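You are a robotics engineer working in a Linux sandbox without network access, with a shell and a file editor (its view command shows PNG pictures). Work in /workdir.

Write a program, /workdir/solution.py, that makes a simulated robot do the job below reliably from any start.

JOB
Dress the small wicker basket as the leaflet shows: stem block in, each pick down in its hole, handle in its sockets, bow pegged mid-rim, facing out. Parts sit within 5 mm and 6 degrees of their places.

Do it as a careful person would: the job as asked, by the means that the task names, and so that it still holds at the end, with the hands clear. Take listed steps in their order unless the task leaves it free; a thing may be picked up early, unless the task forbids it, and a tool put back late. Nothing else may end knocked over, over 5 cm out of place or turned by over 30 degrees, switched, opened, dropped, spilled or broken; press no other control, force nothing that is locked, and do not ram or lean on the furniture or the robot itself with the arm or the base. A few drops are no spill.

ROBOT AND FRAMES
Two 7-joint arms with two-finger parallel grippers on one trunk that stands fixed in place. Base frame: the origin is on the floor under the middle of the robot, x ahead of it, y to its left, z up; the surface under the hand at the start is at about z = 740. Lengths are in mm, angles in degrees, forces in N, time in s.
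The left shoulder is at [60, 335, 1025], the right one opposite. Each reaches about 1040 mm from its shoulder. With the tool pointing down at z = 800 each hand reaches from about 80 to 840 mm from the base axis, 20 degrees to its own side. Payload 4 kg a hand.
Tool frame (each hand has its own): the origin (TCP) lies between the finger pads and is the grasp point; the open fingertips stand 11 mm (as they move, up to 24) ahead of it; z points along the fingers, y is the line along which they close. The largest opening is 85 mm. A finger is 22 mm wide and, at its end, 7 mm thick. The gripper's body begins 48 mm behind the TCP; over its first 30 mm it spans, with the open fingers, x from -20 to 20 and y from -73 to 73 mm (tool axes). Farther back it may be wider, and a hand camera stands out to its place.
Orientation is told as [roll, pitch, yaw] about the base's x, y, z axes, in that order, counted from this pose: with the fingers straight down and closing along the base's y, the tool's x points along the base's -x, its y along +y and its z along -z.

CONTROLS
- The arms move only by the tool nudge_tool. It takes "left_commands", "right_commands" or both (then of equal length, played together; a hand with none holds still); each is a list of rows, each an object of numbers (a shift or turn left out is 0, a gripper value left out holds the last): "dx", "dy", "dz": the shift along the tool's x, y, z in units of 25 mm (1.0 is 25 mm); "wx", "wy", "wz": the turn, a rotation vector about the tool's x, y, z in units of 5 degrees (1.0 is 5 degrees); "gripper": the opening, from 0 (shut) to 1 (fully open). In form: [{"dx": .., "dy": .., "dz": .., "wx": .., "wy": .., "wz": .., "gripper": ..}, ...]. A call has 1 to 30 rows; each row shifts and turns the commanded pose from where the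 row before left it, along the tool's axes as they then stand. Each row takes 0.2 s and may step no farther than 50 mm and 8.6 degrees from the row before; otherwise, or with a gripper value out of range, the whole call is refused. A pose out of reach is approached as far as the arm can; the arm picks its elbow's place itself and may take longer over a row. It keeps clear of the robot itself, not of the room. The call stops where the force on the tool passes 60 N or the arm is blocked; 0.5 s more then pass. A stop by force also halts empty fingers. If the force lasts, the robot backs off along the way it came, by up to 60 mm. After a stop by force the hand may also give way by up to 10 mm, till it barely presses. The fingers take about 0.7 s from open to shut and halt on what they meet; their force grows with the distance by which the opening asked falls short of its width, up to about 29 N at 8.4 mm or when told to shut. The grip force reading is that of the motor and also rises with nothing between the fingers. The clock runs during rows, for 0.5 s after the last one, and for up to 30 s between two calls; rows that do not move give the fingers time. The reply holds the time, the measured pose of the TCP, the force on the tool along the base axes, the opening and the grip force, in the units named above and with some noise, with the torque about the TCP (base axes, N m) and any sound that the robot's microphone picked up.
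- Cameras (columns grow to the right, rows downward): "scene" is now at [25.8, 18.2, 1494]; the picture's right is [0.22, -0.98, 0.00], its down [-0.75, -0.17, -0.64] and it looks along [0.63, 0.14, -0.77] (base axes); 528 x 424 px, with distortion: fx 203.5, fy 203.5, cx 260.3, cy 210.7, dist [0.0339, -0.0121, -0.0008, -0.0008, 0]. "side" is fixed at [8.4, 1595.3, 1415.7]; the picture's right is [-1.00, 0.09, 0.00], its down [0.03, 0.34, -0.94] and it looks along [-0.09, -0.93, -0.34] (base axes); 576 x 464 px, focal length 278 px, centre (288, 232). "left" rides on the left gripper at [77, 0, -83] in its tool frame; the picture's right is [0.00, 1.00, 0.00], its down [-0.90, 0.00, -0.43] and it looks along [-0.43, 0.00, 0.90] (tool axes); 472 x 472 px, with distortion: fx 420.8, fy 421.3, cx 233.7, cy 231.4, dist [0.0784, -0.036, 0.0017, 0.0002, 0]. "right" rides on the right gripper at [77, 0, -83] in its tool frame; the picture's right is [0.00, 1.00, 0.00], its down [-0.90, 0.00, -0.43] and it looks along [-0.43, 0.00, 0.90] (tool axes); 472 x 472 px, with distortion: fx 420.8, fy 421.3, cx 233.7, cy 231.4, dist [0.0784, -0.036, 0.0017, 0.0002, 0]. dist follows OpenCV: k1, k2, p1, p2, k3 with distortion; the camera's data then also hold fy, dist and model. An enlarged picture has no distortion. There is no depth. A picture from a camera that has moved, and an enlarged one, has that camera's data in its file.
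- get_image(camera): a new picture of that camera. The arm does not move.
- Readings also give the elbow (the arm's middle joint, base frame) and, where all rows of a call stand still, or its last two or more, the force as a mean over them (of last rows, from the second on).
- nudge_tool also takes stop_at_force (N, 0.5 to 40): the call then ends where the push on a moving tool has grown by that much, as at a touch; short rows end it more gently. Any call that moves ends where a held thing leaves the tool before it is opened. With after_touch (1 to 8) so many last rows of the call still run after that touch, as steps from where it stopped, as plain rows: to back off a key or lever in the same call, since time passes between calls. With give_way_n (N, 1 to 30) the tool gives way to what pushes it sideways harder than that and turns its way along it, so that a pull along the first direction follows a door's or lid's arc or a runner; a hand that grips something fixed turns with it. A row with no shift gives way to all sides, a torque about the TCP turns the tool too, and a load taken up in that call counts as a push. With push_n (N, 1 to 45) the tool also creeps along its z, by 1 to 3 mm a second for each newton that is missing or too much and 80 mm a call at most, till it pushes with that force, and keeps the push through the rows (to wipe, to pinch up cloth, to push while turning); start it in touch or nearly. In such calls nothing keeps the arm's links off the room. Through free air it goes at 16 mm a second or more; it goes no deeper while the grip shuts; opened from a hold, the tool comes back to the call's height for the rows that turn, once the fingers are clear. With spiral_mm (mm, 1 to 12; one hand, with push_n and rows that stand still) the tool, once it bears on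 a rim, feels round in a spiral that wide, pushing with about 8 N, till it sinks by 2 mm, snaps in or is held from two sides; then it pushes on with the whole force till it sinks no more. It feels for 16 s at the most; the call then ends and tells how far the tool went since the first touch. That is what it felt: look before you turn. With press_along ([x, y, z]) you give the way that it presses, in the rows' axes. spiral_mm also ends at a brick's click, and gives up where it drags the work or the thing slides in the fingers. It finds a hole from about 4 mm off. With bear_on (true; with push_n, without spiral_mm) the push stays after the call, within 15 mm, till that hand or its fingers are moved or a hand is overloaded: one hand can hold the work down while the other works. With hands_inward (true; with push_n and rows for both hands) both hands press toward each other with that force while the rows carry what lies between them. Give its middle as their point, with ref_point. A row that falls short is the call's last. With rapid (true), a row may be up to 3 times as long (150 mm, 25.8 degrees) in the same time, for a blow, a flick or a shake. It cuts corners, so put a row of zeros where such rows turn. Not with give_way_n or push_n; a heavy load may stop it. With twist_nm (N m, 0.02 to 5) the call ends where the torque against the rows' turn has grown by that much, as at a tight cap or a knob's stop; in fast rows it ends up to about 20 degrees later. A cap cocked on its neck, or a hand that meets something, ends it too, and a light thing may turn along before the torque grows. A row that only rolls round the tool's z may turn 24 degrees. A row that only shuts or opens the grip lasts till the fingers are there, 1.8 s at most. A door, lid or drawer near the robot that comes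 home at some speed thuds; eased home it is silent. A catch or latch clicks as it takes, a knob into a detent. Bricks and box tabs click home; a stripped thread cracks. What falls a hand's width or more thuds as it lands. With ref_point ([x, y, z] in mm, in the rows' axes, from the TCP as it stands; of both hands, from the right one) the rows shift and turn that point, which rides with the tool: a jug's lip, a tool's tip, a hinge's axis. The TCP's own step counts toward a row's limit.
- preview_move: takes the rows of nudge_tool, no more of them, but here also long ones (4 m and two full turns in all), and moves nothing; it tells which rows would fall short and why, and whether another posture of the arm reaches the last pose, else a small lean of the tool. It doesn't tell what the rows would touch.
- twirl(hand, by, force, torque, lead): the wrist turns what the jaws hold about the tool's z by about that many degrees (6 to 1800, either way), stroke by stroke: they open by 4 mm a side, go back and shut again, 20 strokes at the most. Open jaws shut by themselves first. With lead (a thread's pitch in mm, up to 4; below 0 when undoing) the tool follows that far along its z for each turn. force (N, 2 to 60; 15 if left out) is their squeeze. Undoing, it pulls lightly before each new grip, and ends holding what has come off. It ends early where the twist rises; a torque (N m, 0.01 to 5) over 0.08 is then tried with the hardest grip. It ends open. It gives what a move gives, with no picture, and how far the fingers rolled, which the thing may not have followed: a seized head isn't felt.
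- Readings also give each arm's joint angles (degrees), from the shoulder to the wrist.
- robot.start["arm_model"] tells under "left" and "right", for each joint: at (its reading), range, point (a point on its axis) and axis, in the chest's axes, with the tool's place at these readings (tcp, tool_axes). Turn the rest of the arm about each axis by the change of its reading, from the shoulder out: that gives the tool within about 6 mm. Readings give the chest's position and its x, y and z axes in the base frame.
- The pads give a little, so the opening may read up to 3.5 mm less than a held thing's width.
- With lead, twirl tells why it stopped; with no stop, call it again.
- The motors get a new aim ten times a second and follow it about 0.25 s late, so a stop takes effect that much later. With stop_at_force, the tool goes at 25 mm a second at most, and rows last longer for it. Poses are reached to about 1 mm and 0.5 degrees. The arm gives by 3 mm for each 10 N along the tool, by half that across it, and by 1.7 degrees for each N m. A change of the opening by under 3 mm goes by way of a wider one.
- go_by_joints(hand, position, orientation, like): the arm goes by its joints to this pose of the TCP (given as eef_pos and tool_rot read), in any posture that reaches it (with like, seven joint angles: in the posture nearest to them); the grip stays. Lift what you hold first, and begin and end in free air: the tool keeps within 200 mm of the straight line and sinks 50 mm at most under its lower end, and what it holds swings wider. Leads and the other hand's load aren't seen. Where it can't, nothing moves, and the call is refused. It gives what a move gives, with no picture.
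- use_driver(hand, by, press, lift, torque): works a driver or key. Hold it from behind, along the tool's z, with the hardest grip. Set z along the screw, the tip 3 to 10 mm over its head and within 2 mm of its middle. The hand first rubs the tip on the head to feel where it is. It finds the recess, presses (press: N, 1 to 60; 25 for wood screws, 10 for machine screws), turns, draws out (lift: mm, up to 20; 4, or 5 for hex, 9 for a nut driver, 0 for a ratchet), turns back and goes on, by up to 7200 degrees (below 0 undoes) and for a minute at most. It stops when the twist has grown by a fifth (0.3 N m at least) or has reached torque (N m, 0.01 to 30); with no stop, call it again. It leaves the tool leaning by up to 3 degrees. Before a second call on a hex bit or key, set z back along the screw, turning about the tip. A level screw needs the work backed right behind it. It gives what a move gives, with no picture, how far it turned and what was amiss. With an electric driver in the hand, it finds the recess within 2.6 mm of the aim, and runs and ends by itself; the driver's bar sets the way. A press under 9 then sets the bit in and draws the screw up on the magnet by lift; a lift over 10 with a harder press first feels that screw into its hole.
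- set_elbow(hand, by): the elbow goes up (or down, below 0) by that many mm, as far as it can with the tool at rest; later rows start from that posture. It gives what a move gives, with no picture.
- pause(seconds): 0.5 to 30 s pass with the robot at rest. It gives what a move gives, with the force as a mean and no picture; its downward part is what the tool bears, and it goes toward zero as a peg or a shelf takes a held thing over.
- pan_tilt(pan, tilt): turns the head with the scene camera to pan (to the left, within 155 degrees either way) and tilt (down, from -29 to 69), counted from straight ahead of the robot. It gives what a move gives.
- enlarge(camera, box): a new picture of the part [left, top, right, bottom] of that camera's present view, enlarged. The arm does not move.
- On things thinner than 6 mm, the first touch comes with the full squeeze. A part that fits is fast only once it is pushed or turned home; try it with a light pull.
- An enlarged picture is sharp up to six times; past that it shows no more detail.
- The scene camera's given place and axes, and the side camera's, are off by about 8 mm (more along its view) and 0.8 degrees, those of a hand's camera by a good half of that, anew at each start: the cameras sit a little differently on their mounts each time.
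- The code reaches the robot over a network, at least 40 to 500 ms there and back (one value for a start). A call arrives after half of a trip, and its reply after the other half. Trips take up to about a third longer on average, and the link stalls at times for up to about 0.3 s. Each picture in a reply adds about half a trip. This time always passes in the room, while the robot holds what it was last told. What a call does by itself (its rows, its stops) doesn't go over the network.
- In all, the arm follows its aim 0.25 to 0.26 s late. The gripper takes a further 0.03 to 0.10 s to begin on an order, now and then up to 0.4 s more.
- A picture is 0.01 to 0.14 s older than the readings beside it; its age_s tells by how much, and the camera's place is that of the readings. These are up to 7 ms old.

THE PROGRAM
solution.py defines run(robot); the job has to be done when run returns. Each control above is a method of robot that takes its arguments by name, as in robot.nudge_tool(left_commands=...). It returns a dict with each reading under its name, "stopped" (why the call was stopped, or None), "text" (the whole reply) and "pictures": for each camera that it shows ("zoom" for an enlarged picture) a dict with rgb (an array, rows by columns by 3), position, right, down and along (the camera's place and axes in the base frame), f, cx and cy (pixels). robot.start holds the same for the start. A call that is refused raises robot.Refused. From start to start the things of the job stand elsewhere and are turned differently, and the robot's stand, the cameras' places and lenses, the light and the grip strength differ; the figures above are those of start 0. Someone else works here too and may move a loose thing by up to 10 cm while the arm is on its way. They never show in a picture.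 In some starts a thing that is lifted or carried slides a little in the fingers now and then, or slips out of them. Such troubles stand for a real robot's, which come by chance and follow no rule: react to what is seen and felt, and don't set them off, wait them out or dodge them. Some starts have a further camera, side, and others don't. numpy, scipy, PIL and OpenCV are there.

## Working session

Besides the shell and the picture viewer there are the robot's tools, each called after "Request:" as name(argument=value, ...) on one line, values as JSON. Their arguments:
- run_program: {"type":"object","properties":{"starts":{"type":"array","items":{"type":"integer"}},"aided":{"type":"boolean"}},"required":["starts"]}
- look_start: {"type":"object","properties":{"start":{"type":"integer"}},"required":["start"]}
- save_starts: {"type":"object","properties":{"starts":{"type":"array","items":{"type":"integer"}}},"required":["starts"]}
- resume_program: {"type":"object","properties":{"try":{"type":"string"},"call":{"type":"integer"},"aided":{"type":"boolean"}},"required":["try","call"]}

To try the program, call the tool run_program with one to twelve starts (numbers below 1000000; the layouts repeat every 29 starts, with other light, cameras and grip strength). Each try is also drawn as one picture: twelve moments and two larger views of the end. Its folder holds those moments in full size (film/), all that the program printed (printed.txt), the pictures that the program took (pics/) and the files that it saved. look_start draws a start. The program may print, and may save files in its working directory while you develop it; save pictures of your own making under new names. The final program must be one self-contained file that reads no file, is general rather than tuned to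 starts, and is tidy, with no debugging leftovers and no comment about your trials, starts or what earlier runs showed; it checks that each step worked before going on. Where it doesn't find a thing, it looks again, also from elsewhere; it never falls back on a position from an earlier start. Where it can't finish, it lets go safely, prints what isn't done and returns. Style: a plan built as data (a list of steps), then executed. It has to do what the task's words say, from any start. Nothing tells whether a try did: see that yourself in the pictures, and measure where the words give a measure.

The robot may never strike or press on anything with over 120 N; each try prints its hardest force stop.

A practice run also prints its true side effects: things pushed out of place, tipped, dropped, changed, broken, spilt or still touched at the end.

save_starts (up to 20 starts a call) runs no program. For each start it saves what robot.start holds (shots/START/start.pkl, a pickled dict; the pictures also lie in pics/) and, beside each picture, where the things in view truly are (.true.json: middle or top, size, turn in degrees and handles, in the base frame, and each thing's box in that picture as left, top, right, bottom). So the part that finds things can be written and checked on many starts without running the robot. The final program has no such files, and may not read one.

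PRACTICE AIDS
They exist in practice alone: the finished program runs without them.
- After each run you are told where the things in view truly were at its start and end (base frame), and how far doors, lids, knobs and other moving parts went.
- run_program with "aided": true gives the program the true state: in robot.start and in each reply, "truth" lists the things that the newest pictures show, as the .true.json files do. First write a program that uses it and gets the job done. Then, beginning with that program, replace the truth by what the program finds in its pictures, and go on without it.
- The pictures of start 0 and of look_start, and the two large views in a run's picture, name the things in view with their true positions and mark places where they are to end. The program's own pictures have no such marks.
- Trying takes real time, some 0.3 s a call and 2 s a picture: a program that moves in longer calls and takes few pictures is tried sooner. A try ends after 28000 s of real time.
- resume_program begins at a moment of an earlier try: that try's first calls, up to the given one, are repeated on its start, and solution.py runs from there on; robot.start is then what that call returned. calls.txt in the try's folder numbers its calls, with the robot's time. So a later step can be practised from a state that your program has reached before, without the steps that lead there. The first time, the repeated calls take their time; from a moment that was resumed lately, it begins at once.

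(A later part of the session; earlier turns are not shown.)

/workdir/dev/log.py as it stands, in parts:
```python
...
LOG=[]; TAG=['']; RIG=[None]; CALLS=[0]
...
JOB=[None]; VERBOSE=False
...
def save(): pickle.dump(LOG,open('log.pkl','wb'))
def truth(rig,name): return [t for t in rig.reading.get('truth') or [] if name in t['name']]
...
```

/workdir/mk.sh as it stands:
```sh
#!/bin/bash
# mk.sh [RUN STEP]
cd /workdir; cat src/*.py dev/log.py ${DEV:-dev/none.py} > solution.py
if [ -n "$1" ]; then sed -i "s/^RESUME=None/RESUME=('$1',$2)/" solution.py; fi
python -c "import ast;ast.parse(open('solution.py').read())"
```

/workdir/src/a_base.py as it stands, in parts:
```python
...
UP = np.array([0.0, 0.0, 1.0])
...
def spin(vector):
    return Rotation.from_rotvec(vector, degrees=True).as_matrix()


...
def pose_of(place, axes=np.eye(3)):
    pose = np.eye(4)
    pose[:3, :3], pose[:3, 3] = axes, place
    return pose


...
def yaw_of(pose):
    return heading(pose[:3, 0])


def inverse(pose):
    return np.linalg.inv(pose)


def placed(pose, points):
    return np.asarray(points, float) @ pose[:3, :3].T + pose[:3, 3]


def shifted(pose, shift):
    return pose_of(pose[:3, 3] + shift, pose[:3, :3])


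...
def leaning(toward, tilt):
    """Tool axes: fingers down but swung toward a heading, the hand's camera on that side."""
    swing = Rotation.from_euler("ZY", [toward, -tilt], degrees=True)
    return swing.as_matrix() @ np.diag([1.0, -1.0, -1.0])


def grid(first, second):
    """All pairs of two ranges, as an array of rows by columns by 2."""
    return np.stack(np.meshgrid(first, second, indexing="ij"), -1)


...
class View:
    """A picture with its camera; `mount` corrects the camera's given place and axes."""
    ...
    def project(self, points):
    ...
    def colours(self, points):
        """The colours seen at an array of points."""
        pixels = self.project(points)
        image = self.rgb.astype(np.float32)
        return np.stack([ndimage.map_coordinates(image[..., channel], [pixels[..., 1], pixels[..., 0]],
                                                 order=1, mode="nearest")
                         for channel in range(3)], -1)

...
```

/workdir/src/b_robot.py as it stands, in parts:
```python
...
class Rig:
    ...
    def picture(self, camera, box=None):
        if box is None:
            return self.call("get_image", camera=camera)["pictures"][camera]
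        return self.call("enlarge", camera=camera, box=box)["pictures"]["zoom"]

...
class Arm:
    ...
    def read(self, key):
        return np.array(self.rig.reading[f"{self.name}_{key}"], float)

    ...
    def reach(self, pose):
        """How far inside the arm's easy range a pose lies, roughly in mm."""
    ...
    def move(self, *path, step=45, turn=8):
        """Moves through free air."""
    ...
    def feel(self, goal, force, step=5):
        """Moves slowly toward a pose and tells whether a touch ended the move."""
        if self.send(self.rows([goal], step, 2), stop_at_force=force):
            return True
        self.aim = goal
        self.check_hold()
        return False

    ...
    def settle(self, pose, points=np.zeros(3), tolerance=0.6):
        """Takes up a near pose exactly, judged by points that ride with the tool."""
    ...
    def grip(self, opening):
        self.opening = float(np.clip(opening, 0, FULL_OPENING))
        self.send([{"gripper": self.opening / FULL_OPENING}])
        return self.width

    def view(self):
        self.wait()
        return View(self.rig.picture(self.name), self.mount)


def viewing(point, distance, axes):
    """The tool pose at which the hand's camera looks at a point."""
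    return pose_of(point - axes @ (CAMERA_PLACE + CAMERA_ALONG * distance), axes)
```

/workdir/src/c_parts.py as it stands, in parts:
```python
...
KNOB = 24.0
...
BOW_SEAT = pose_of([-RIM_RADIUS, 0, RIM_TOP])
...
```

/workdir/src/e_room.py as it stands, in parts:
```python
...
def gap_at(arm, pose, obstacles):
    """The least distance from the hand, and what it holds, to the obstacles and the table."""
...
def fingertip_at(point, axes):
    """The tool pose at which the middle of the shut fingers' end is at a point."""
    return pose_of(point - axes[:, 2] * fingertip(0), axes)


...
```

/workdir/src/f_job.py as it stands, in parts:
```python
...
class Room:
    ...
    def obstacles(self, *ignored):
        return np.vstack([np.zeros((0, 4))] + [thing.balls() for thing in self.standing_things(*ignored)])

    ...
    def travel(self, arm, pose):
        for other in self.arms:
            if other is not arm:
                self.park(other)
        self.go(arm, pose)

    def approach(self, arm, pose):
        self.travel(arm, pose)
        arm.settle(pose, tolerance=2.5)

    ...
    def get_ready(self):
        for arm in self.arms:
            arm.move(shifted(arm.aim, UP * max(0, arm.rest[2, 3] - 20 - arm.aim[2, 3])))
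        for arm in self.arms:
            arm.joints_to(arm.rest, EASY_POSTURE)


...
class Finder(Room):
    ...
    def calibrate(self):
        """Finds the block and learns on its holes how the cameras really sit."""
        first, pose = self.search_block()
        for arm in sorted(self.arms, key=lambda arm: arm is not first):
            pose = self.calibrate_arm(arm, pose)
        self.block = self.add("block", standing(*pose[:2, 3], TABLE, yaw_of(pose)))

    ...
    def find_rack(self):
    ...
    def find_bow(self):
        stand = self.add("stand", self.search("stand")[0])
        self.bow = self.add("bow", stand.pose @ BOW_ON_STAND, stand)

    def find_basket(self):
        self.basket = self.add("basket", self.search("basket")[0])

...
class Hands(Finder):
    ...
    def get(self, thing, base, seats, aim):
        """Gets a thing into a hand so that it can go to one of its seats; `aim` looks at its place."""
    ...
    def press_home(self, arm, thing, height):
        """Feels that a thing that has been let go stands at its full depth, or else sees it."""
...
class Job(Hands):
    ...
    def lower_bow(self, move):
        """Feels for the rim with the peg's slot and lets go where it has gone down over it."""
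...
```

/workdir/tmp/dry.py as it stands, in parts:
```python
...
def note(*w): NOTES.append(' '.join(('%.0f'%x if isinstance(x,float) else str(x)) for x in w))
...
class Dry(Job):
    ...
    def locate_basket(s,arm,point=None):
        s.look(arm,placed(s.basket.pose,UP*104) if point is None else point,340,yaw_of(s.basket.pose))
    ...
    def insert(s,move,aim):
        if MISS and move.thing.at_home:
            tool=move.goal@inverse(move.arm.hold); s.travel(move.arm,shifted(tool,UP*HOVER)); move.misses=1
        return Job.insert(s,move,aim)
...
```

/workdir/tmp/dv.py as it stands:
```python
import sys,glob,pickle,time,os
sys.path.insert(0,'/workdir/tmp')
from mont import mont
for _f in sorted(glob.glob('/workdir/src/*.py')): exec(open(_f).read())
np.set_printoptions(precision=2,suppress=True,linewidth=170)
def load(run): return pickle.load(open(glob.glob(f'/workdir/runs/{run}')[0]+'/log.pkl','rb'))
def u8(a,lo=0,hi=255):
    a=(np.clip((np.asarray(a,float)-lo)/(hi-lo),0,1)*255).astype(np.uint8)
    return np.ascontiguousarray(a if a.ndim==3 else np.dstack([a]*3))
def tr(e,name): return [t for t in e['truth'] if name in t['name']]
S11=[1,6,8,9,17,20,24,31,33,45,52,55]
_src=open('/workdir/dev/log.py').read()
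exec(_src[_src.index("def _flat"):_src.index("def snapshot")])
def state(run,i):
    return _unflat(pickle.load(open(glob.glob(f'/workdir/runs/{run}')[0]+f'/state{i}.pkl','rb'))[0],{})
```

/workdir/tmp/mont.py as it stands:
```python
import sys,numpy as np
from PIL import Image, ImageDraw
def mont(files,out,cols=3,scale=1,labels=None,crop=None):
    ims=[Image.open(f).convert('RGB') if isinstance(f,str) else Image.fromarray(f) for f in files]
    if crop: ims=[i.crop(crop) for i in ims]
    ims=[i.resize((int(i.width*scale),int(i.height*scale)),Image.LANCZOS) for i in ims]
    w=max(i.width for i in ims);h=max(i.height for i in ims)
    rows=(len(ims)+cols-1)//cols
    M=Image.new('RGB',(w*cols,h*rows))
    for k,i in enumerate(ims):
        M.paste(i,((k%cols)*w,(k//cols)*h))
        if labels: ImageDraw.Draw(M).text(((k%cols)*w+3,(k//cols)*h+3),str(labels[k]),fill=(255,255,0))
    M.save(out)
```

View /workdir/tmp/a.png

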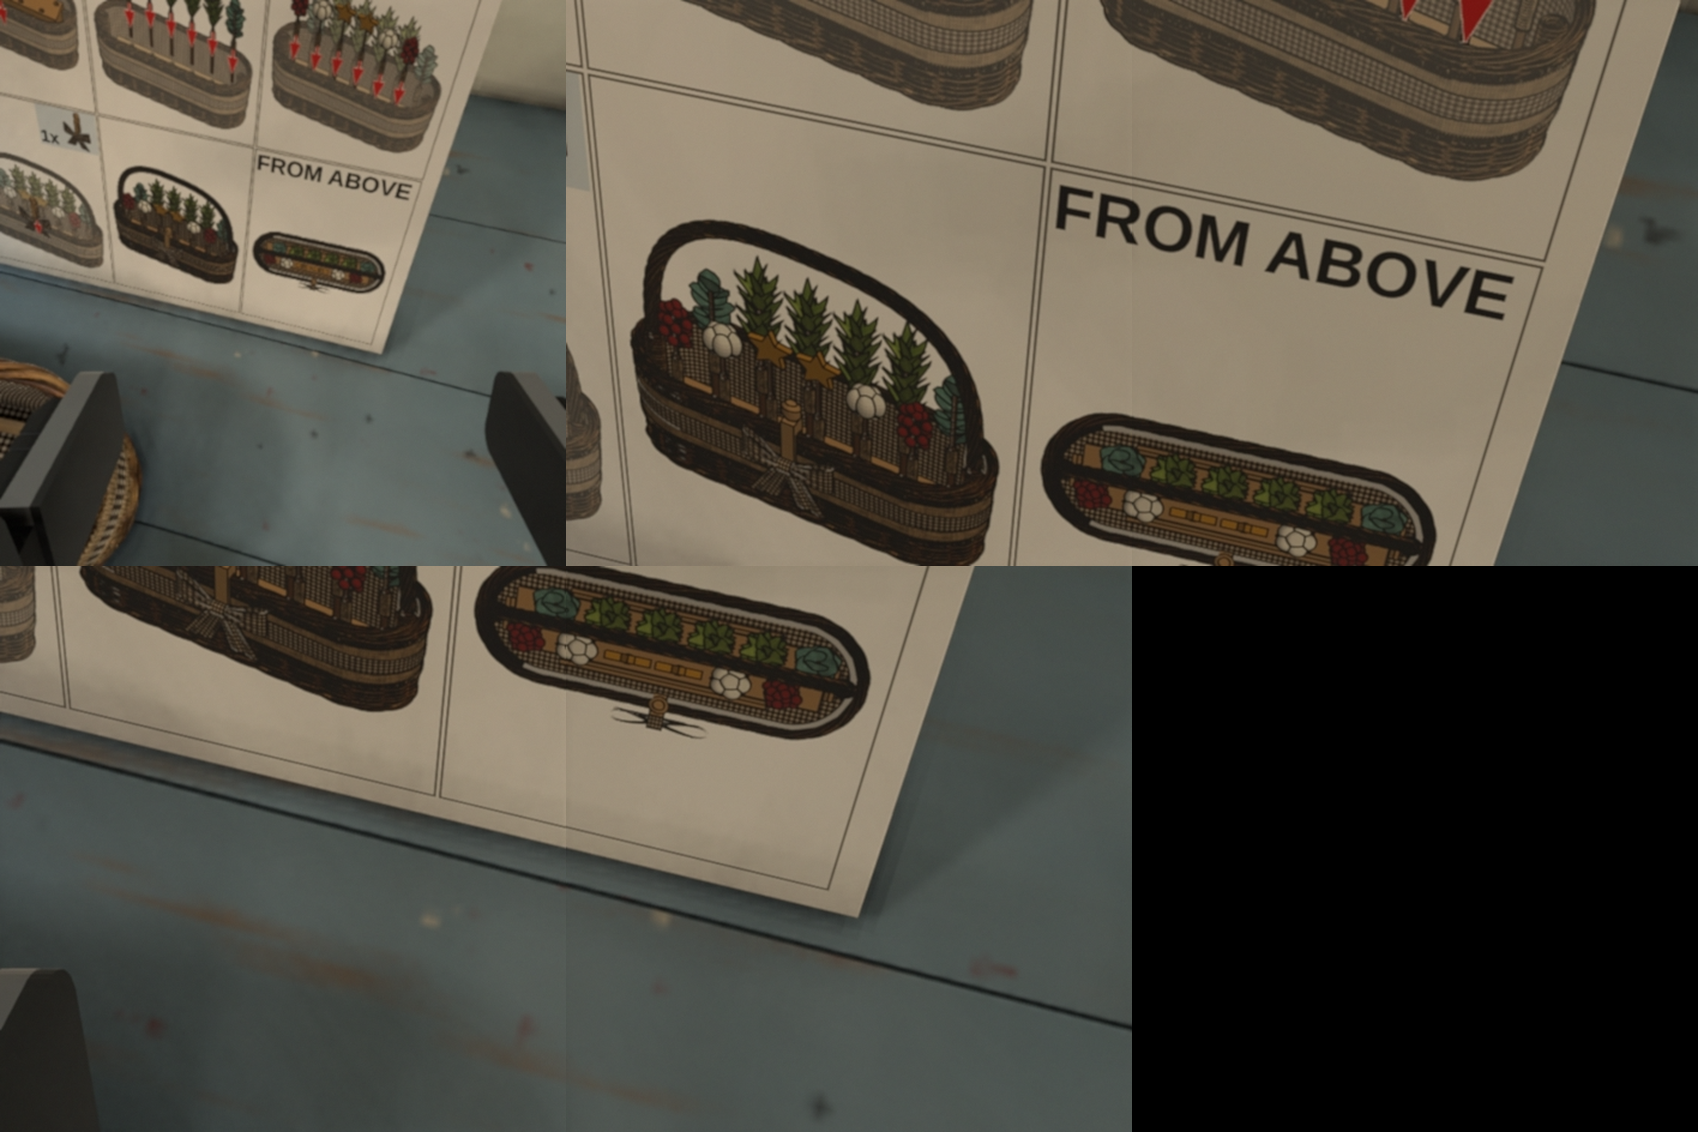

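```bash
cd /workdir && cat > dev/e17.py <<'E'

def run(robot):
    job=Job(robot); JOB[0]=job; job.get_ready()
    arm=job.arms[1]
    point=np.array([790,-70,810.])
    pose=viewing(point,330,leaning(15,50))
    arm.move(shifted(pose,UP*100),pose)
    v=arm.view()
    for box in ([222,196,302,276],[100,150,180,230],[0,140,80,220]):
        job.rig.picture('right',box)
    save()
E
DEV=dev/e17.py ./mk.sh
```

```text
(no output)
```

Request:
run_program(starts=[0], aided=true)

```text
start 0: the program ran to its end; ended at 21 s after 10 calls; force stops 0; side effects: none; picture: runs/030_start0/film.png
truly, at the start (base frame, mm): small wicker basket middle [623.0, 144.0, 795.0], turned -87.0 degrees; drilled stem block middle [488.0, 193.0, 762.0], turned -90.0 degrees; red berry pick middle [495.0, -141.0, 827.0], turned -90.0 degrees; cotton boll pick middle [420.0, 383.0, 825.0], turned -90.0 degrees; yellow star pick middle [421.0, -64.0, 833.0], turned -90.0 degrees; yellow star pick middle [496.0, 460.0, 833.0], turned -90.0 degrees; cotton boll pick middle [420.0, -141.0, 825.0], turned -90.0 degrees; red berry pick middle [421.0, 459.0, 827.0], turned -90.0 degrees; eucalyptus pick middle [494.0, 383.0, 835.0], turned -90.0 degrees; willow leaf pick middle [569.0, -64.0, 853.0], turned -90.0 degrees; willow leaf pick middle [569.0, 460.0, 853.0], turned -90.0 degrees; willow leaf pick middle [569.0, -140.0, 853.0], turned -90.0 degrees; willow leaf pick middle [569.0, 385.0, 853.0], turned -90.0 degrees; eucalyptus pick middle [494.0, -65.0, 835.0], turned -90.0 degrees; twisted basket handle middle [555.0, 558.0, 849.0], turned 0.0 degrees; pegged gingham bow middle [539.0, -238.0, 826.0], turned -90.0 degrees
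truly, at the end (base frame, mm): small wicker basket middle [623.0, 144.0, 795.0], turned -87.0 degrees; drilled stem block middle [488.0, 193.0, 762.0], turned -90.0 degrees; red berry pick middle [495.0, -141.0, 827.0], turned -90.0 degrees; cotton boll pick middle [420.0, 383.0, 825.0], turned -90.0 degrees; yellow star pick middle [421.0, -64.0, 833.0], turned -90.0 degrees; yellow star pick middle [496.0, 460.0, 833.0], turned -90.0 degrees; cotton boll pick middle [420.0, -141.0, 825.0], turned -90.0 degrees; red berry pick middle [421.0, 459.0, 827.0], turned -90.0 degrees; eucalyptus pick middle [494.0, 383.0, 835.0], turned -90.0 degrees; willow leaf pick middle [569.0, -64.0, 853.0], turned -90.0 degrees; willow leaf pick middle [569.0, 460.0, 853.0], turned -90.0 degrees; willow leaf pick middle [569.0, -140.0, 853.0], turned -90.0 degrees; willow leaf pick middle [569.0, 385.0, 853.0], turned -90.0 degrees; eucalyptus pick middle [494.0, -65.0, 835.0], turned -90.0 degrees; twisted basket handle middle [555.0, 558.0, 849.0], turned 0.0 degrees; pegged gingham bow middle [539.0, -238.0, 826.0], turned -90.0 degrees
```

```bash
cd /workdir && python - <<'E'
import sys,glob; sys.path.insert(0,'tmp')
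from mont import mont
import cv2,numpy as np
f=sorted(glob.glob('runs/030_start0/pics/*zoom.png')); print(f)
ims=[(np.clip(cv2.imread(x)[...,::-1]/170.,0,1)**0.75*255).astype(np.uint8) for x in f]
a=ims[0][180:360,140:380]
mont([cv2.resize(a,None,fx=4,fy=4,interpolation=cv2.INTER_CUBIC),cv2.resize(ims[1],None,fx=1.6,fy=1.6,interpolation=cv2.INTER_CUBIC)],'tmp/a.png',2,1)
E
```

```text
['runs/030_start0/pics/010_zoom.png', 'runs/030_start0/pics/011_zoom.png', 'runs/030_start0/pics/013_zoom.png']
```

View /workdir/tmp/a.png

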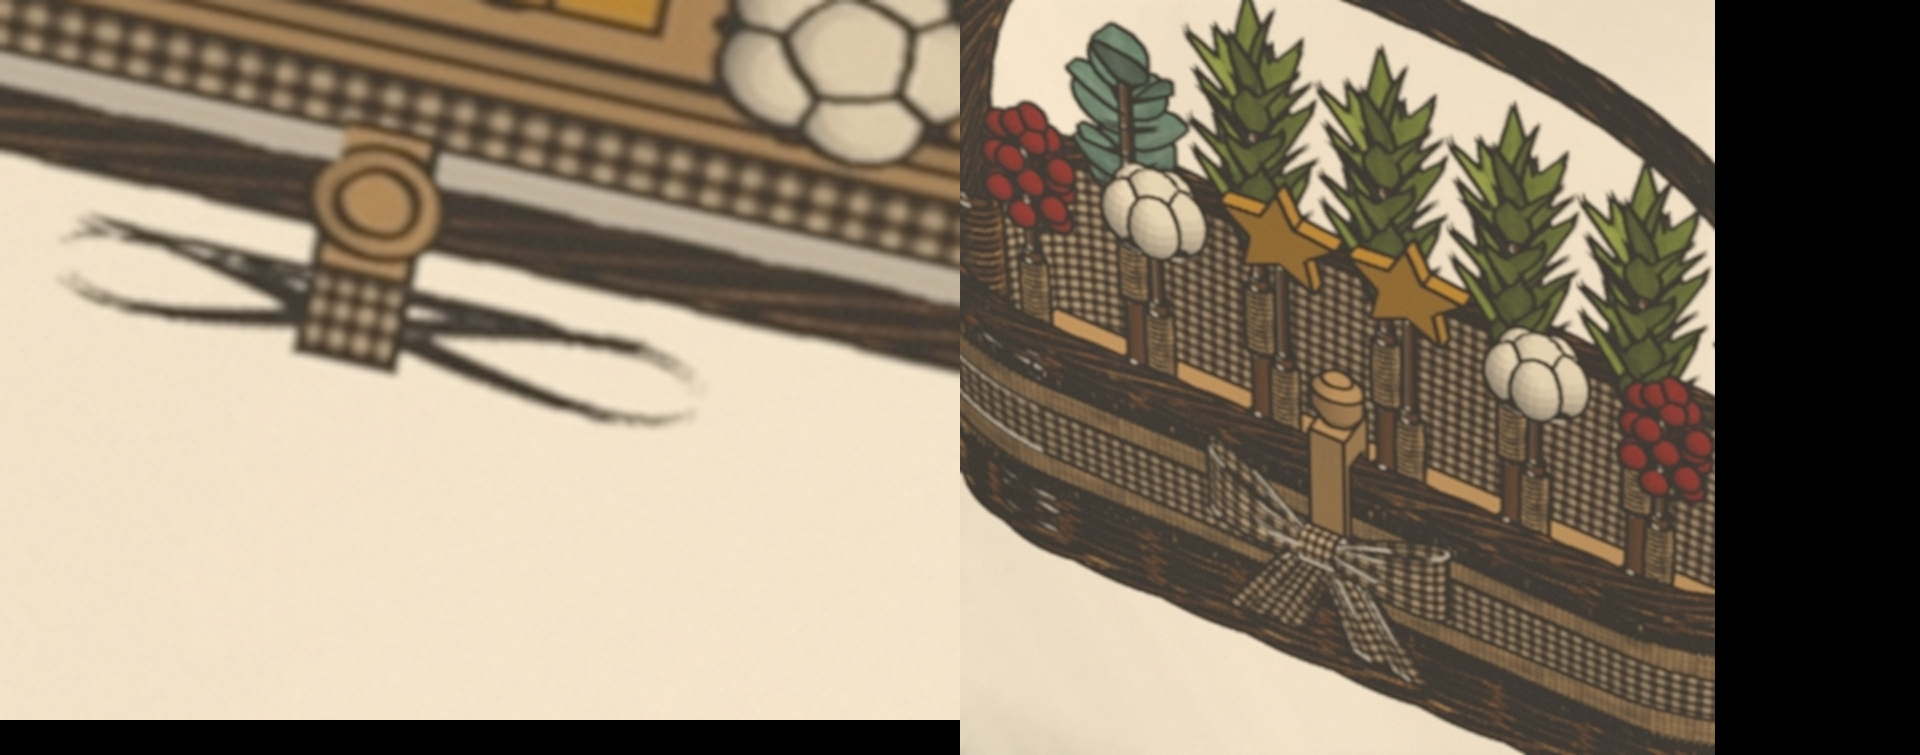

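```bash
cd /workdir && grep -l -E "RELEASED|released" runs/*/out.txt runs/*/printed.txt 2>/dev/null; for f in $(grep -l -E "RELEASED|released" runs/*/out.txt runs/*/printed.txt 2>/dev/null); do echo "## $f"; sed -n '/seat/,$p' $f | cut -c1-170 | head -90; done
```

```text
runs/023_start9/out.txt
runs/024_start9/out.txt
runs/025_start9/out.txt
## runs/023_start9/out.txt
 252 seat [492.8  60.  850. ] -3.26
 270 over [([482.0, 60.0, 885.0], 3, -107.0, [82.0, 36.0, 116.0])] 16.80
 273 in True [ 1.2 -0.2 36. ] [ 0.5 -0.2  0.6] [-2. -6. -2.]
 273 in [([483.0, 60.0, 863.0], 3, -107.0, [82.0, 36.0, 116.0])] 16.80
 275 in True [ 0.3  0.9 35.3] [ 0.8 -0.8  0.9] [-3. -4.  1.]
 275 in [([483.0, 60.0, 863.0], 3, -107.0, [82.0, 36.0, 116.0])] 16.80
 279 released [([489.0, 56.0, 824.0], 6, -92.0, [82.0, 36.0, 116.0])] 22.70
 283 [([549.0, 58.0, 795.0], 0, -92.0)]
 295 gripped bow 17.20 23.2 [ 0.2 -0.1 -0.1]
 298 held 40 19 [([488.0, 55.0, 894.0], 4, -92.0, [82.0, 36.0, 116.0])] 17.20
 298 seat [492.8  60.  850. ] -3.26
 300 over [([487.0, 56.0, 882.0], 5, -92.0, [82.0, 36.0, 116.0])] 17.20
 306 in True [-0.2 -0.4  0. ] [0.3 0.  0.8] [ 1.  0. -1.]
 306 in [([488.0, 55.0, 824.0], 4, -92.0, [82.0, 36.0, 116.0])] 17.20
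 307 in True [-0.  -0.7  0. ] [ 0.7 -1.5  1.5] [-4. -5.  0.]
 307 in [([486.0, 54.0, 824.0], 3, -91.0, [82.0, 36.0, 116.0])] 16.80
 312 released [([489.0, 55.0, 824.0], 9, -92.0, [82.0, 36.0, 116.0])] 23.10
 316 [([549.0, 58.0, 795.0], 0, -92.0)]
 327 gripped bow 16.40 22.9 [-0.7  0.4  0.5]
 330 held -40 19 [([488.0, 56.0, 894.0], 3, -90.0, [82.0, 36.0, 116.0])] 16.40
 330 seat [492.8  60.  850. ] -3.26
 332 over [([488.0, 57.0, 883.0], 3, -90.0, [82.0, 36.0, 116.0])] 16.40
 337 in True [-0.3 -0.  -0.2] [-0.2  0.1  0.7] [ 2. -3.  1.]
 337 in [([487.0, 57.0, 825.0], 3, -90.0, [82.0, 36.0, 116.0])] 16.40
 339 in True [-0.3  0.1 -0.2] [0.1 0.1 1.7] [ 2.  0. -4.]
 339 in [([487.0, 57.0, 825.0], 3, -90.0, [82.0, 36.0, 116.0])] 16.40
 343 released [([489.0, 58.0, 824.0], 9, -92.0, [82.0, 36.0, 116.0])] 23.10
 347 [([549.0, 58.0, 795.0], 0, -92.0)]
## runs/024_start9/out.txt
 105 seat [492.1  59.6 850. ] -3.18
 119 gripped bow 16.80 23.3 [-0.6 -0.4  1. ]
 122 held [([538.0, -339.0, 896.0], 1, -91.0, [837.0, 954.0])] 16.80 [-0.2  0.  -0.7] [-2.  2. -3.]
 129 over [([484.0, 58.0, 883.0], 0, -94.0, [825.0, 942.0])] 16.80 [ 0.3 -0.5 -0.5] [-1. -2.  0.]
 134 in True [ 0.9 -0.  -0.6]
 134 in [([485.0, 57.0, 825.0], 0, -94.0, [766.0, 883.0])] 16.80 [0.2 0.3 1.1] [-2.  3.  0.]
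 136 in25 False [ 1.6  1.  -1.3] nt angles: [38.7, 40.6, -13.2, 79.5, 20.3, 55.3, -62.6]right_elbow: [276.0, -161.5, 1345.3]right joints allow a turn about the tool's z o
 136 in25 [([485.0, 57.0, 824.0], 1, -94.0, [766.0, 883.0])] 16.80 [-2.7 -4.  20.1] [-13.   6.   1.]
 140 released after 25 N [([488.0, 58.0, 824.0], 8, -93.0, [764.0, 884.0])] 25.70 [-0.1 -0.1  0.6] [2. 1. 0.]
 144 later [([488.0, 58.0, 824.0], 8, -93.0, [764.0, 884.0])] 25.70 [-1.   0.4 -0.4] [ 3. -1. -3.]
 144 side 97.94 30
 150 side 24.23 22.39
 152 side 34.80 30
 165 regrip [([488.0, 58.0, 824.0], 8, -93.0, [764.0, 884.0])] 16.90 [-0.9  0.4  2.3] [7. 1. 2.]
 166 lean -9 [([488.0, 57.0, 824.0], 9, -93.0, [763.0, 884.0])] 16.90 [0.4 1.1 1.9] [7. 2. 4.]
 168 lean -12 [([487.0, 57.0, 824.0], 10, -93.0, [763.0, 884.0])] 16.90 [0.7 1.  2.5] [1. 5. 1.]
 169 lean -15 [([486.0, 57.0, 823.0], 10, -93.0, [763.0, 884.0])] 16.90 [-0.8  0.6  2.8] [5. 9. 0.]
 171 lean -18 [([486.0, 57.0, 823.0], 10, -93.0, [763.0, 884.0])] 16.90 [0.5 0.5 3.9] [-2.  9.  2.]
 173 lean -12 [([484.0, 57.0, 824.0], 5, -93.0, [765.0, 883.0])] 16.90 [0.4 0.1 2.2] [ 1. -4.  4.]
 174 lean -6 [([483.0, 57.0, 824.0], 1, -93.0, [766.0, 883.0])] 16.90 [ 2.  -0.3  3.4] [ -2. -12.   0.]
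 176 lean -3 [([483.0, 57.0, 825.0], 0, -93.0, [767.0, 883.0])] 16.90 [ 2.4 -0.2  3.1] [ -1. -13.   2.]
 177 lean 0 [([483.0, 57.0, 825.0], 1, -93.0, [766.0, 883.0])] 16.90 [ 0.4 -0.6  1.3] [-6. -5. -1.]
 179 lean 3 [([482.0, 57.0, 825.0], 3, -93.0, [766.0, 884.0])] 16.90 [-1.  -0.6  0.7] [ 0. -9. -2.]
 180 lean 6 [([483.0, 57.0, 825.0], 3, -93.0, [766.0, 884.0])] 16.90 [-1.9  0.   2.3] [-1. -4. -2.]
 182 lean 9 [([484.0, 57.0, 825.0], 3, -93.0, [766.0, 884.0])] 16.90 [-1.7  0.6  1.3] [ 0. -6. -3.]
 183 lean 12 [([485.0, 57.0, 825.0], 3, -93.0, [766.0, 884.0])] 16.90 [-0.5 -0.5  1.6] [-2. -6. -4.]
 184 lean 15 [([485.0, 57.0, 825.0], 3, -93.0, [766.0, 884.0])] 16.90 [-0.8  0.5  0.4] [ 5. -5. -3.]
 187 released leaned in [([489.0, 57.0, 824.0], 9, -93.0, [764.0, 884.0])] 25.50 [ 0.5  0.2 -0.9] [ 3. -1. -2.]
 192 later [([489.0, 57.0, 824.0], 9, -93.0, [764.0, 884.0])] 25.50 [ 0.9 -0.5  0.1] [-1. -7.  1.]
 198 regrip [([489.0, 57.0, 824.0], 9, -93.0, [764.0, 884.0])] 16.70 [ 1.   0.6 -0.3] [ 2. -1. -3.]
 200 dx 2 [([488.0, 57.0, 824.0], 3, -93.0, [766.0, 883.0])] 16.70 [ 0.6 -0.1  1.7] [-2.  2.  1.]
 203 released dx [([489.0, 57.0, 824.0], 7, -93.0, [764.0, 884.0])] 25.60 [-0.2  0.  -0.2] [0. 1. 0.]
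 207 later [([489.0, 57.0, 824.0], 7, -93.0, [764.0, 884.0])] 25.60 [0.3 0.3 0.4] [-1. -2.  1.]
 213 regrip [([489.0, 57.0, 824.0], 6, -93.0, [764.0, 884.0])] 17.00 [-0.2 -0.1  0.5] [-3. -2.  3.]
 215 dx -2 [([485.0, 57.0, 825.0], 1, -93.0, [766.0, 883.0])] 17.00 [ 0.8 -0.1  1.6] [ 2. -6.  2.]
 218 released dx [([488.0, 57.0, 824.0], 8, -92.0, [764.0, 884.0])] 25.60 [ 0.4  0.4 -0.6] [5. 0. 0.]
 222 later [([488.0, 57.0, 824.0], 8, -92.0, [764.0, 884.0])] 25.60 [ 0.5  0.2 -0.5] [ 0. -1. -1.]
 222 [([549.0, 57.0, 795.0], 0, -93.0)]
## runs/025_start9/out.txt
 113 seat [492.4  60.2 850. ] -3.42
 128 gripped bow 16.50 23.0 [0.2 0.  0.1]
 130 held [([538.0, -339.0, 897.0], 0, -90.0, [839.0, 955.0])] 16.50 [-0.3  0.4  0.4] [-2.  0. -1.]
 137 over [([485.0, 58.0, 883.0], 1, -94.0, [825.0, 941.0])] 16.50 [-0.2  0.4  0.1] [ 0.  0. -5.]
 143 in True [ 0.9 -0.3 -0.9]
 143 in [([485.0, 58.0, 825.0], 1, -94.0, [766.0, 883.0])] 16.50 [-0.8 -0.3  0. ] [4. 2. 1.]
 144 leaned [([486.0, 59.0, 825.0], 4, -94.0, [766.0, 884.0])] 16.50 [-0.7  0.6  0.4] [2. 3. 4.]
 148 push False [ 4.3 -0.3 -1. ]
 148 pushed [([490.0, 58.0, 824.0], 4, -94.0, [765.0, 883.0])] 16.50 [-1.3  0.4  0.2] [3. 6. 2.]
 151 RELEASED (4, 1.5, 0) [([491.0, 58.0, 824.0], 6, -93.0, [765.0, 884.0])] 25.50 [ 1.2 -0.6 -0.2] [-1.  0. -2.]
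 155 later [([491.0, 58.0, 824.0], 6, -93.0, [765.0, 884.0])] 25.50 [ 0.   0.  -0.7] [ 1. -1.  1.]
 164 regrip [([490.0, 58.0, 824.0], 6, -94.0, [764.0, 884.0])] 16.80 [ 0.  -0.5  0.4] [ 3. -1.  2.]
 165 leaned [([489.0, 58.0, 824.0], 5, -93.0, [765.0, 884.0])] 16.80 [0.5 0.3 0.3] [2. 0. 0.]
 169 push True [2.8 0.  0. ]
 169 pushed [([491.0, 58.0, 824.0], 5, -94.0, [765.0, 884.0])] 16.80 [-0.6  0.7  0. ] [ 1.  0. -2.]
 172 RELEASED (5, 1.5, 0) [([492.0, 58.0, 824.0], 6, -94.0, [765.0, 884.0])] 25.40 [-0.2 -0.4  1.1] [ 1. -4. -1.]
 176 later [([492.0, 58.0, 824.0], 6, -94.0, [765.0, 884.0])] 25.40 [-0.4  0.   0.1] [ 3. -1.  0.]
 182 regrip [([491.0, 57.0, 824.0], 5, -93.0, [765.0, 884.0])] 16.80 [-0.4  0.2  0.4] [ 1. -3. -1.]
 183 leaned [([489.0, 58.0, 824.0], 4, -93.0, [765.0, 884.0])] 16.80 [-0.5  0.2  0. ] [-2.  1. -4.]
 188 push True [ 4.1 -0.3  0. ]
 188 pushed [([494.0, 58.0, 824.0], 4, -93.0, [765.0, 884.0])] 16.80 [ 0.4 -0.2  0.2] [-1. -2.  0.]
 190 RELEASED (3, 1.5, 0) [([494.0, 57.0, 824.0], 7, -94.0, [764.0, 884.0])] 25.60 [-0.3  1.  -0.2] [-1.  3. -4.]
 195 later [([494.0, 57.0, 824.0], 7, -94.0, [764.0, 884.0])] 25.60 [-0.9  0.8  0.1] [-3.  2.  0.]
 201 regrip [([494.0, 57.0, 824.0], 6, -94.0, [765.0, 884.0])] 16.50 [0.4 0.4 1. ] [ 1.  0. -1.]
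 202 leaned [([493.0, 57.0, 824.0], 6, -94.0, [765.0, 884.0])] 16.50 [-0.6 -0.1  0.5] [ 1.  0. -2.]
 206 push False [ 4.4 -0.8 -0.4]
 206 pushed [([498.0, 56.0, 824.0], 5, -94.0, [765.0, 884.0])] 16.50 [-0.7  0.4 -0.5] [2. 4. 5.]
 209 RELEASED (5, 2.5, 0) [([498.0, 56.0, 824.0], 6, -94.0, [765.0, 884.0])] 25.90 [-0.4 -0.5  0.2] [-2.  0. -1.]
 213 later [([498.0, 56.0, 824.0], 6, -94.0, [765.0, 884.0])] 25.90 [ 0.8  0.4 -0.5] [2. 3. 3.]
 219 regrip [([497.0, 57.0, 824.0], 5, -94.0, [765.0, 884.0])] 16.60 [ 1.2  0.4 -0.2] [ 1. -3. -1.]
 221 leaned [([496.0, 57.0, 824.0], 5, -94.0, [765.0, 884.0])] 16.60 [-0.3  0.9 -0.1] [ 3.  0. -2.]
 223 push True [1.4 0.1 0.1]
 223 pushed [([498.0, 57.0, 824.0], 5, -94.0, [765.0, 884.0])] 16.60 [-0.4 -0.5  0.1] [-3. -1. -6.]
 226 RELEASED (4, 2.5, 0) [([498.0, 57.0, 824.0], 6, -94.0, [765.0, 884.0])] 26.20 [0.4 0.1 0.6] [-2.  0. -1.]
 230 later [([498.0, 57.0, 824.0], 6, -94.0, [765.0, 884.0])] 26.20 [-0.3 -0.2  0. ] [-3. -2.  1.]
 236 regrip [([497.0, 57.0, 824.0], 5, -93.0, [765.0, 884.0])] 16.70 [-0.2  1.  -0.6] [ 0. -1. -1.]
 239 leaned [([495.0, 57.0, 824.0], 2, -93.0, [766.0, 883.0])] 16.70 [ 0.  -2.5  2.9] [-7. -8. -1.]
 242 push True [1.6 0.5 0. ]
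 242 pushed [([497.0, 58.0, 824.0], 2, -93.0, [766.0, 883.0])] 16.70 [-0.1  0.7  1.6] [ 0. -4.  0.]
 245 RELEASED (2, 2.5, 0) [([498.0, 58.0, 824.0], 6, -94.0, [765.0, 884.0])] 26.00 [-1.  -0.4  0.2] [3. 4. 0.]
 249 later [([498.0, 58.0, 824.0], 6, -94.0, [765.0, 884.0])] 26.00 [-0.3  0.2  0. ] [ 1. -1. -1.]
 256 regrip [([498.0, 57.0, 824.0], 6, -93.0, [765.0, 884.0])] 16.80 [-0.3  0.2  0.1] [-1. -1. -1.]
 258 leaned [([497.0, 58.0, 824.0], 5, -93.0, [765.0, 883.0])] 16.80 [1.4 0.6 1.8] [ 2. -7.  1.]
 260 push True [-0.1 -0.5  0. ]
 260 pushed [([496.0, 57.0, 824.0], 5, -93.0, [765.0, 883.0])] 16.80 [-0.5  0.3  2.8] [-1. -7. -2.]
 263 RELEASED (5, 1.5, -0.7) [([498.0, 57.0, 824.0], 9, -94.0, [764.0, 884.0])] 26.10 [0.3 0.4 0. ] [ 0. -1.  1.]
 267 later [([498.0, 57.0, 824.0], 9, -94.0, [764.0, 884.0])] 26.10 [ 0.7 -0.2 -0.8] [ 1. -3.  0.]
 273 regrip [([498.0, 57.0, 824.0], 9, -94.0, [764.0, 884.0])] 16.80 [ 0.2 -0.3  0.2] [-1. -2.  0.]
 275 leaned [([496.0, 57.0, 824.0], 4, -94.0, [765.0, 883.0])] 16.80 [-0.2 -2.   3.7] [-5. -4.  0.]
 277 push True [0.2 0.2 0.1]
 277 pushed [([497.0, 57.0, 824.0], 4, -94.0, [765.0, 883.0])] 16.80 [-0.2 -0.7  2.2] [-2. -2. -3.]
 279 RELEASED (4, 1.5, -0.7) [([498.0, 57.0, 824.0], 8, -94.0, [764.0, 884.0])] 26.30 [0.  0.5 0.1] [ 1. -2. -3.]
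 284 later [([498.0, 57.0, 824.0], 8, -94.0, [764.0, 884.0])] 26.30 [-0.1  1.   0. ] [ 3. -3. -3.]
 290 regrip [([498.0, 57.0, 824.0], 7, -94.0, [764.0, 884.0])] 16.60 [ 0.1 -0.2 -1.2] [ 3. -2.  4.]
 293 RELEASED end [([498.0, 57.0, 824.0], 8, -94.0, [764.0, 884.0])] 25.80 [ 0.2 -0.6  0.2] [-1.  0. -3.]
 297 later [([498.0, 57.0, 824.0], 8, -94.0, [764.0, 884.0])] 25.80 [-1.1  0.  -0.1] [0. 0. 2.]
 302 [([559.0, 57.0, 795.0], 0, -94.0)]
```

```bash
cd /workdir && cat > dev/e18.py <<'E'

def run(robot):
    job=Job(robot); JOB[0]=job
    try:
        job.get_ready(); job.calibrate(); job.find_rack(); job.find_rack(); job.find_bow(); job.find_basket()
        bow=job.bow; L,R=job.arms
        job.lower_bow(job.get(bow,job.basket,[BOW_SEAT],job.locate_basket))
        arm=job.move.arm; pinch=job.move.pinch
        job.locate_basket(arm)
        def seat(): return job.basket.pose@BOW_SEAT
        side=viewing(placed(seat(),[0,0,-10]),300,leaning(80+yaw_of(seat()),70))
        note('side',arm.name,arm.reach(side),gap_at(arm,side,job.obstacles()))
        def tb(tag):
            job.travel(arm,side); arm.grip(85); v=arm.view()
            c=v.project(placed(seat(),[-5,0,-10])); job.rig.picture(arm.name,[int(c[0]-75),int(c[1]-75),int(c[0]+75),int(c[1]+75)])
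            T=truth(job.rig,'bow'); B=truth(job.rig,'wicker')
            note(tag,len(LOG)-1,[(t['centre'],t['tilt'],t['yaw'],t['foot_top_z']) for t in T+B])
        def poke(z,depth,tilt,force):
            axes=leaning(0,tilt)
            at=lambda x: seat()@fingertip_at(np.array([-11+x,0,z])-axes[:,0]*11,axes)
            arm.grip(0); job.approach(arm,shifted(at(-16),UP*30)); arm.settle(at(-9))
            met=arm.feel(at(depth),force,step=0.8); note('poke',z,depth,tilt,force,met,placed(inverse(seat()),placed(arm.pose,[11,0,24])),arm.read('wrist_force'))
            arm.move(shifted(arm.aim,seat()[:3,0]*-6),step=1.5); arm.move(shifted(at(-16),UP*30),step=15)
        def disturb():
            job.locate_basket(arm)
            axes=leaning(0,10); P=seat()@pose_of([0,0,0],spin([0,-6,0]))@pose_of(UP*KNOB-axes[:,2]*16,axes)
            arm.grip(36); job.approach(arm,shifted(P,UP*35)); arm.settle(P); arm.grip(0)
            arm.settle(shifted(P,seat()[:3,0]*-2.5+UP*2)); arm.grip(26); arm.move(shifted(P,UP*50),step=15)
        tb('released')
        for args in ((-10,4,30,2),(-16,4,30,2),(-10,4,20,4),(-6,4,30,2)):
            poke(*args); tb('POKED')
            disturb(); tb('disturbed')
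        job.press_home(arm,bow,KNOB+9); tb('pressed')
        poke(-12,4,40,3); tb('POKED')
        poke(-12,6,40,3); tb('POKED')
    except Exception:
        note(traceback.format_exc()[-700:])
    save()
E
DEV=dev/e18.py ./mk.sh
```

```text
(no output)
```

Request:
run_program(starts=[0], aided=true)

```text
start 0: the program ran to its end; ended at 418 s after 254 calls; force stops 0; side effects: sprig pick is still touched; picture: runs/031_start0/film.png
truly, at the start (base frame, mm): small wicker basket middle [623.0, 144.0, 795.0], turned -87.0 degrees; drilled stem block middle [488.0, 193.0, 762.0], turned -90.0 degrees; red berry pick middle [495.0, -141.0, 827.0], turned -90.0 degrees; cotton boll pick middle [420.0, 383.0, 825.0], turned -90.0 degrees; yellow star pick middle [421.0, -64.0, 833.0], turned -90.0 degrees; yellow star pick middle [496.0, 460.0, 833.0], turned -90.0 degrees; cotton boll pick middle [420.0, -141.0, 825.0], turned -90.0 degrees; red berry pick middle [421.0, 459.0, 827.0], turned -90.0 degrees; eucalyptus pick middle [494.0, 383.0, 835.0], turned -90.0 degrees; willow leaf pick middle [569.0, -64.0, 853.0], turned -90.0 degrees; willow leaf pick middle [569.0, 460.0, 853.0], turned -90.0 degrees; willow leaf pick middle [569.0, -140.0, 853.0], turned -90.0 degrees; willow leaf pick middle [569.0, 385.0, 853.0], turned -90.0 degrees; eucalyptus pick middle [494.0, -65.0, 835.0], turned -90.0 degrees; twisted basket handle middle [555.0, 558.0, 849.0], turned 0.0 degrees; pegged gingham bow middle [539.0, -238.0, 826.0], turned -90.0 degrees
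truly, at the end (base frame, mm): small wicker basket middle [639.0, 145.0, 795.0], turned -88.0 degrees; drilled stem block middle [488.0, 193.0, 762.0], turned -90.0 degrees; red berry pick middle [495.0, -141.0, 827.0], turned -90.0 degrees; cotton boll pick middle [420.0, 383.0, 825.0], turned -90.0 degrees; yellow star pick middle [421.0, -64.0, 833.0], turned -90.0 degrees; yellow star pick middle [496.0, 460.0, 833.0], turned -90.0 degrees; cotton boll pick middle [420.0, -141.0, 825.0], turned -90.0 degrees; red berry pick middle [421.0, 459.0, 827.0], turned -90.0 degrees; eucalyptus pick middle [494.0, 383.0, 835.0], turned -90.0 degrees; willow leaf pick middle [573.0, -67.0, 853.0], turned -34.0 degrees; willow leaf pick middle [569.0, 460.0, 853.0], turned -90.0 degrees; willow leaf pick middle [569.0, -140.0, 853.0], turned -90.0 degrees; willow leaf pick middle [569.0, 385.0, 853.0], turned -90.0 degrees; eucalyptus pick middle [494.0, -65.0, 835.0], turned -90.0 degrees; twisted basket handle middle [555.0, 558.0, 849.0], turned 0.0 degrees; pegged gingham bow middle [579.0, 139.0, 824.0], turned -88.0 degrees
```

```bash
cd /workdir && sed -n '/take bow/,$p' runs/031_start0/out.txt | cut -c1-200
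```

```text
 113 take bow right az 40.00 tilt 20.00 at 24.00 drop 0 base basket
 125 gripped False 17.20 [-0.1  0.8  0.3]
 139 bow in 0 0 True [ 0.3 -0.8 -0.4]
 146 basket [623.3 143.5 740. ] 2.96 0.96
 146 side right 39.32 1.21
 152 released 25 [([563.0, 136.0, 824.0], 8, -87.0, [764.0, 884.0]), ([623.0, 144.0, 795.0], 0, -87.0, [740.0, 850.0])]
 154 by joints right [-37.2  87.6 -91.1 103.7  50.1  26.   40.2]
 171 poke -10 4 30 2 False [ -6.8   0.4 -10.2] [-0.7  0.1 -0.3]
 181 POKED 27 [([566.0, 137.0, 824.0], 6, -87.0, [765.0, 883.0]), ([626.0, 145.0, 795.0], 0, -87.0, [740.0, 850.0])]
 181 by joints right [-37.3  83.4 -86.2 103.2  36.7  22.6  51.9]
 190 basket [626.6 143.6 740. ] 2.77 0.97
 206 disturbed 30 [([565.0, 138.0, 824.0], 9, -87.0, [764.0, 884.0]), ([625.0, 144.0, 795.0], 0, -87.0, [740.0, 850.0])]
 208 by joints right [-37.1  85.  -88.5 103.7  43.8  23.6  44.9]
 225 poke -16 4 30 2 False [ -7.1   0.2 -15.6] [-0.7 -0.4  0.2]
 234 POKED 32 [([569.0, 138.0, 824.0], 6, -88.0, [765.0, 883.0]), ([629.0, 145.0, 795.0], 0, -88.0, [740.0, 850.0])]
 234 by joints right [-37.2  82.4 -85.9 103.6  35.9  22.2  51.5]
 243 basket [629.1 144.4 740. ] 2.40 0.97
 260 disturbed 35 [([568.0, 139.0, 824.0], 9, -88.0, [764.0, 884.0]), ([628.0, 145.0, 795.0], 0, -88.0, [740.0, 850.0])]
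 262 by joints right [-37.2  86.6 -90.1 103.2  47.   25.8  42.9]
 279 poke -10 4 20 4 False [ -7.9  -0.2 -10.8] [ 0.3 -0.1 -0.3]
 288 POKED 37 [([571.0, 139.0, 824.0], 6, -88.0, [765.0, 883.0]), ([631.0, 145.0, 795.0], 0, -88.0, [740.0, 850.0])]
 293 basket [631.3 144.2 740. ] 2.28 0.96
 310 disturbed 40 [([570.0, 139.0, 824.0], 9, -88.0, [764.0, 884.0]), ([630.0, 145.0, 795.0], 0, -88.0, [740.0, 850.0])]
 322 poke -6 4 30 2 False [-7.2  0.  -6. ] [-1.1 -1.1  0.6]
 332 POKED 42 [([574.0, 139.0, 824.0], 6, -88.0, [765.0, 884.0]), ([634.0, 145.0, 795.0], 0, -88.0, [740.0, 850.0])]
 338 basket [634.5 144.8 740. ] 2.26 0.96
 355 disturbed 45 [([572.0, 139.0, 824.0], 8, -88.0, [764.0, 884.0]), ([633.0, 145.0, 795.0], 0, -88.0, [740.0, 850.0])]
 363 touch 0.51
 370 pressed 47 [([572.0, 139.0, 824.0], 9, -88.0, [764.0, 884.0]), ([633.0, 145.0, 795.0], 0, -88.0, [740.0, 850.0])]
 383 poke -12 4 40 3 False [ -7.4  -0.2 -11.4] [-1.4 -0.1  0.4]
 393 POKED 49 [([577.0, 139.0, 824.0], 6, -88.0, [765.0, 883.0]), ([637.0, 145.0, 795.0], 0, -88.0, [740.0, 850.0])]
 408 poke -12 6 40 3 False [ -5.4  -0.4 -11.9] [-0.7  0.7 -0.4]
 417 POKED 51 [([579.0, 139.0, 824.0], 6, -88.0, [765.0, 883.0]), ([639.0, 145.0, 795.0], 0, -88.0, [740.0, 850.0])]
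```

```bash
cd /workdir && cat > tmp/b1.py <<'E'
exec(open('/workdir/tmp/dv.py').read())
L=load('031_start0')
ims=[]
for i in (25,27,30,32,37,42,49,51):
    e=L[i]; v=View(e['pic'],e['mount']['right'][0])
    B=[p for k,p,l in e['things'] if k=='basket'][0]@BOW_SEAT
    pts=grid(np.arange(45,-60,-0.2),np.arange(-35,25,0.2))
    P=np.stack([pts[...,1],np.full(pts.shape[:2],-6.),pts[...,0]],-1)
    ims.append(u8(v.colours(placed(B,P))*1.5))
mont(ims,'/workdir/tmp/a.png',4,1.3)
E
python tmp/b1.py
```

```text
(no output)
```

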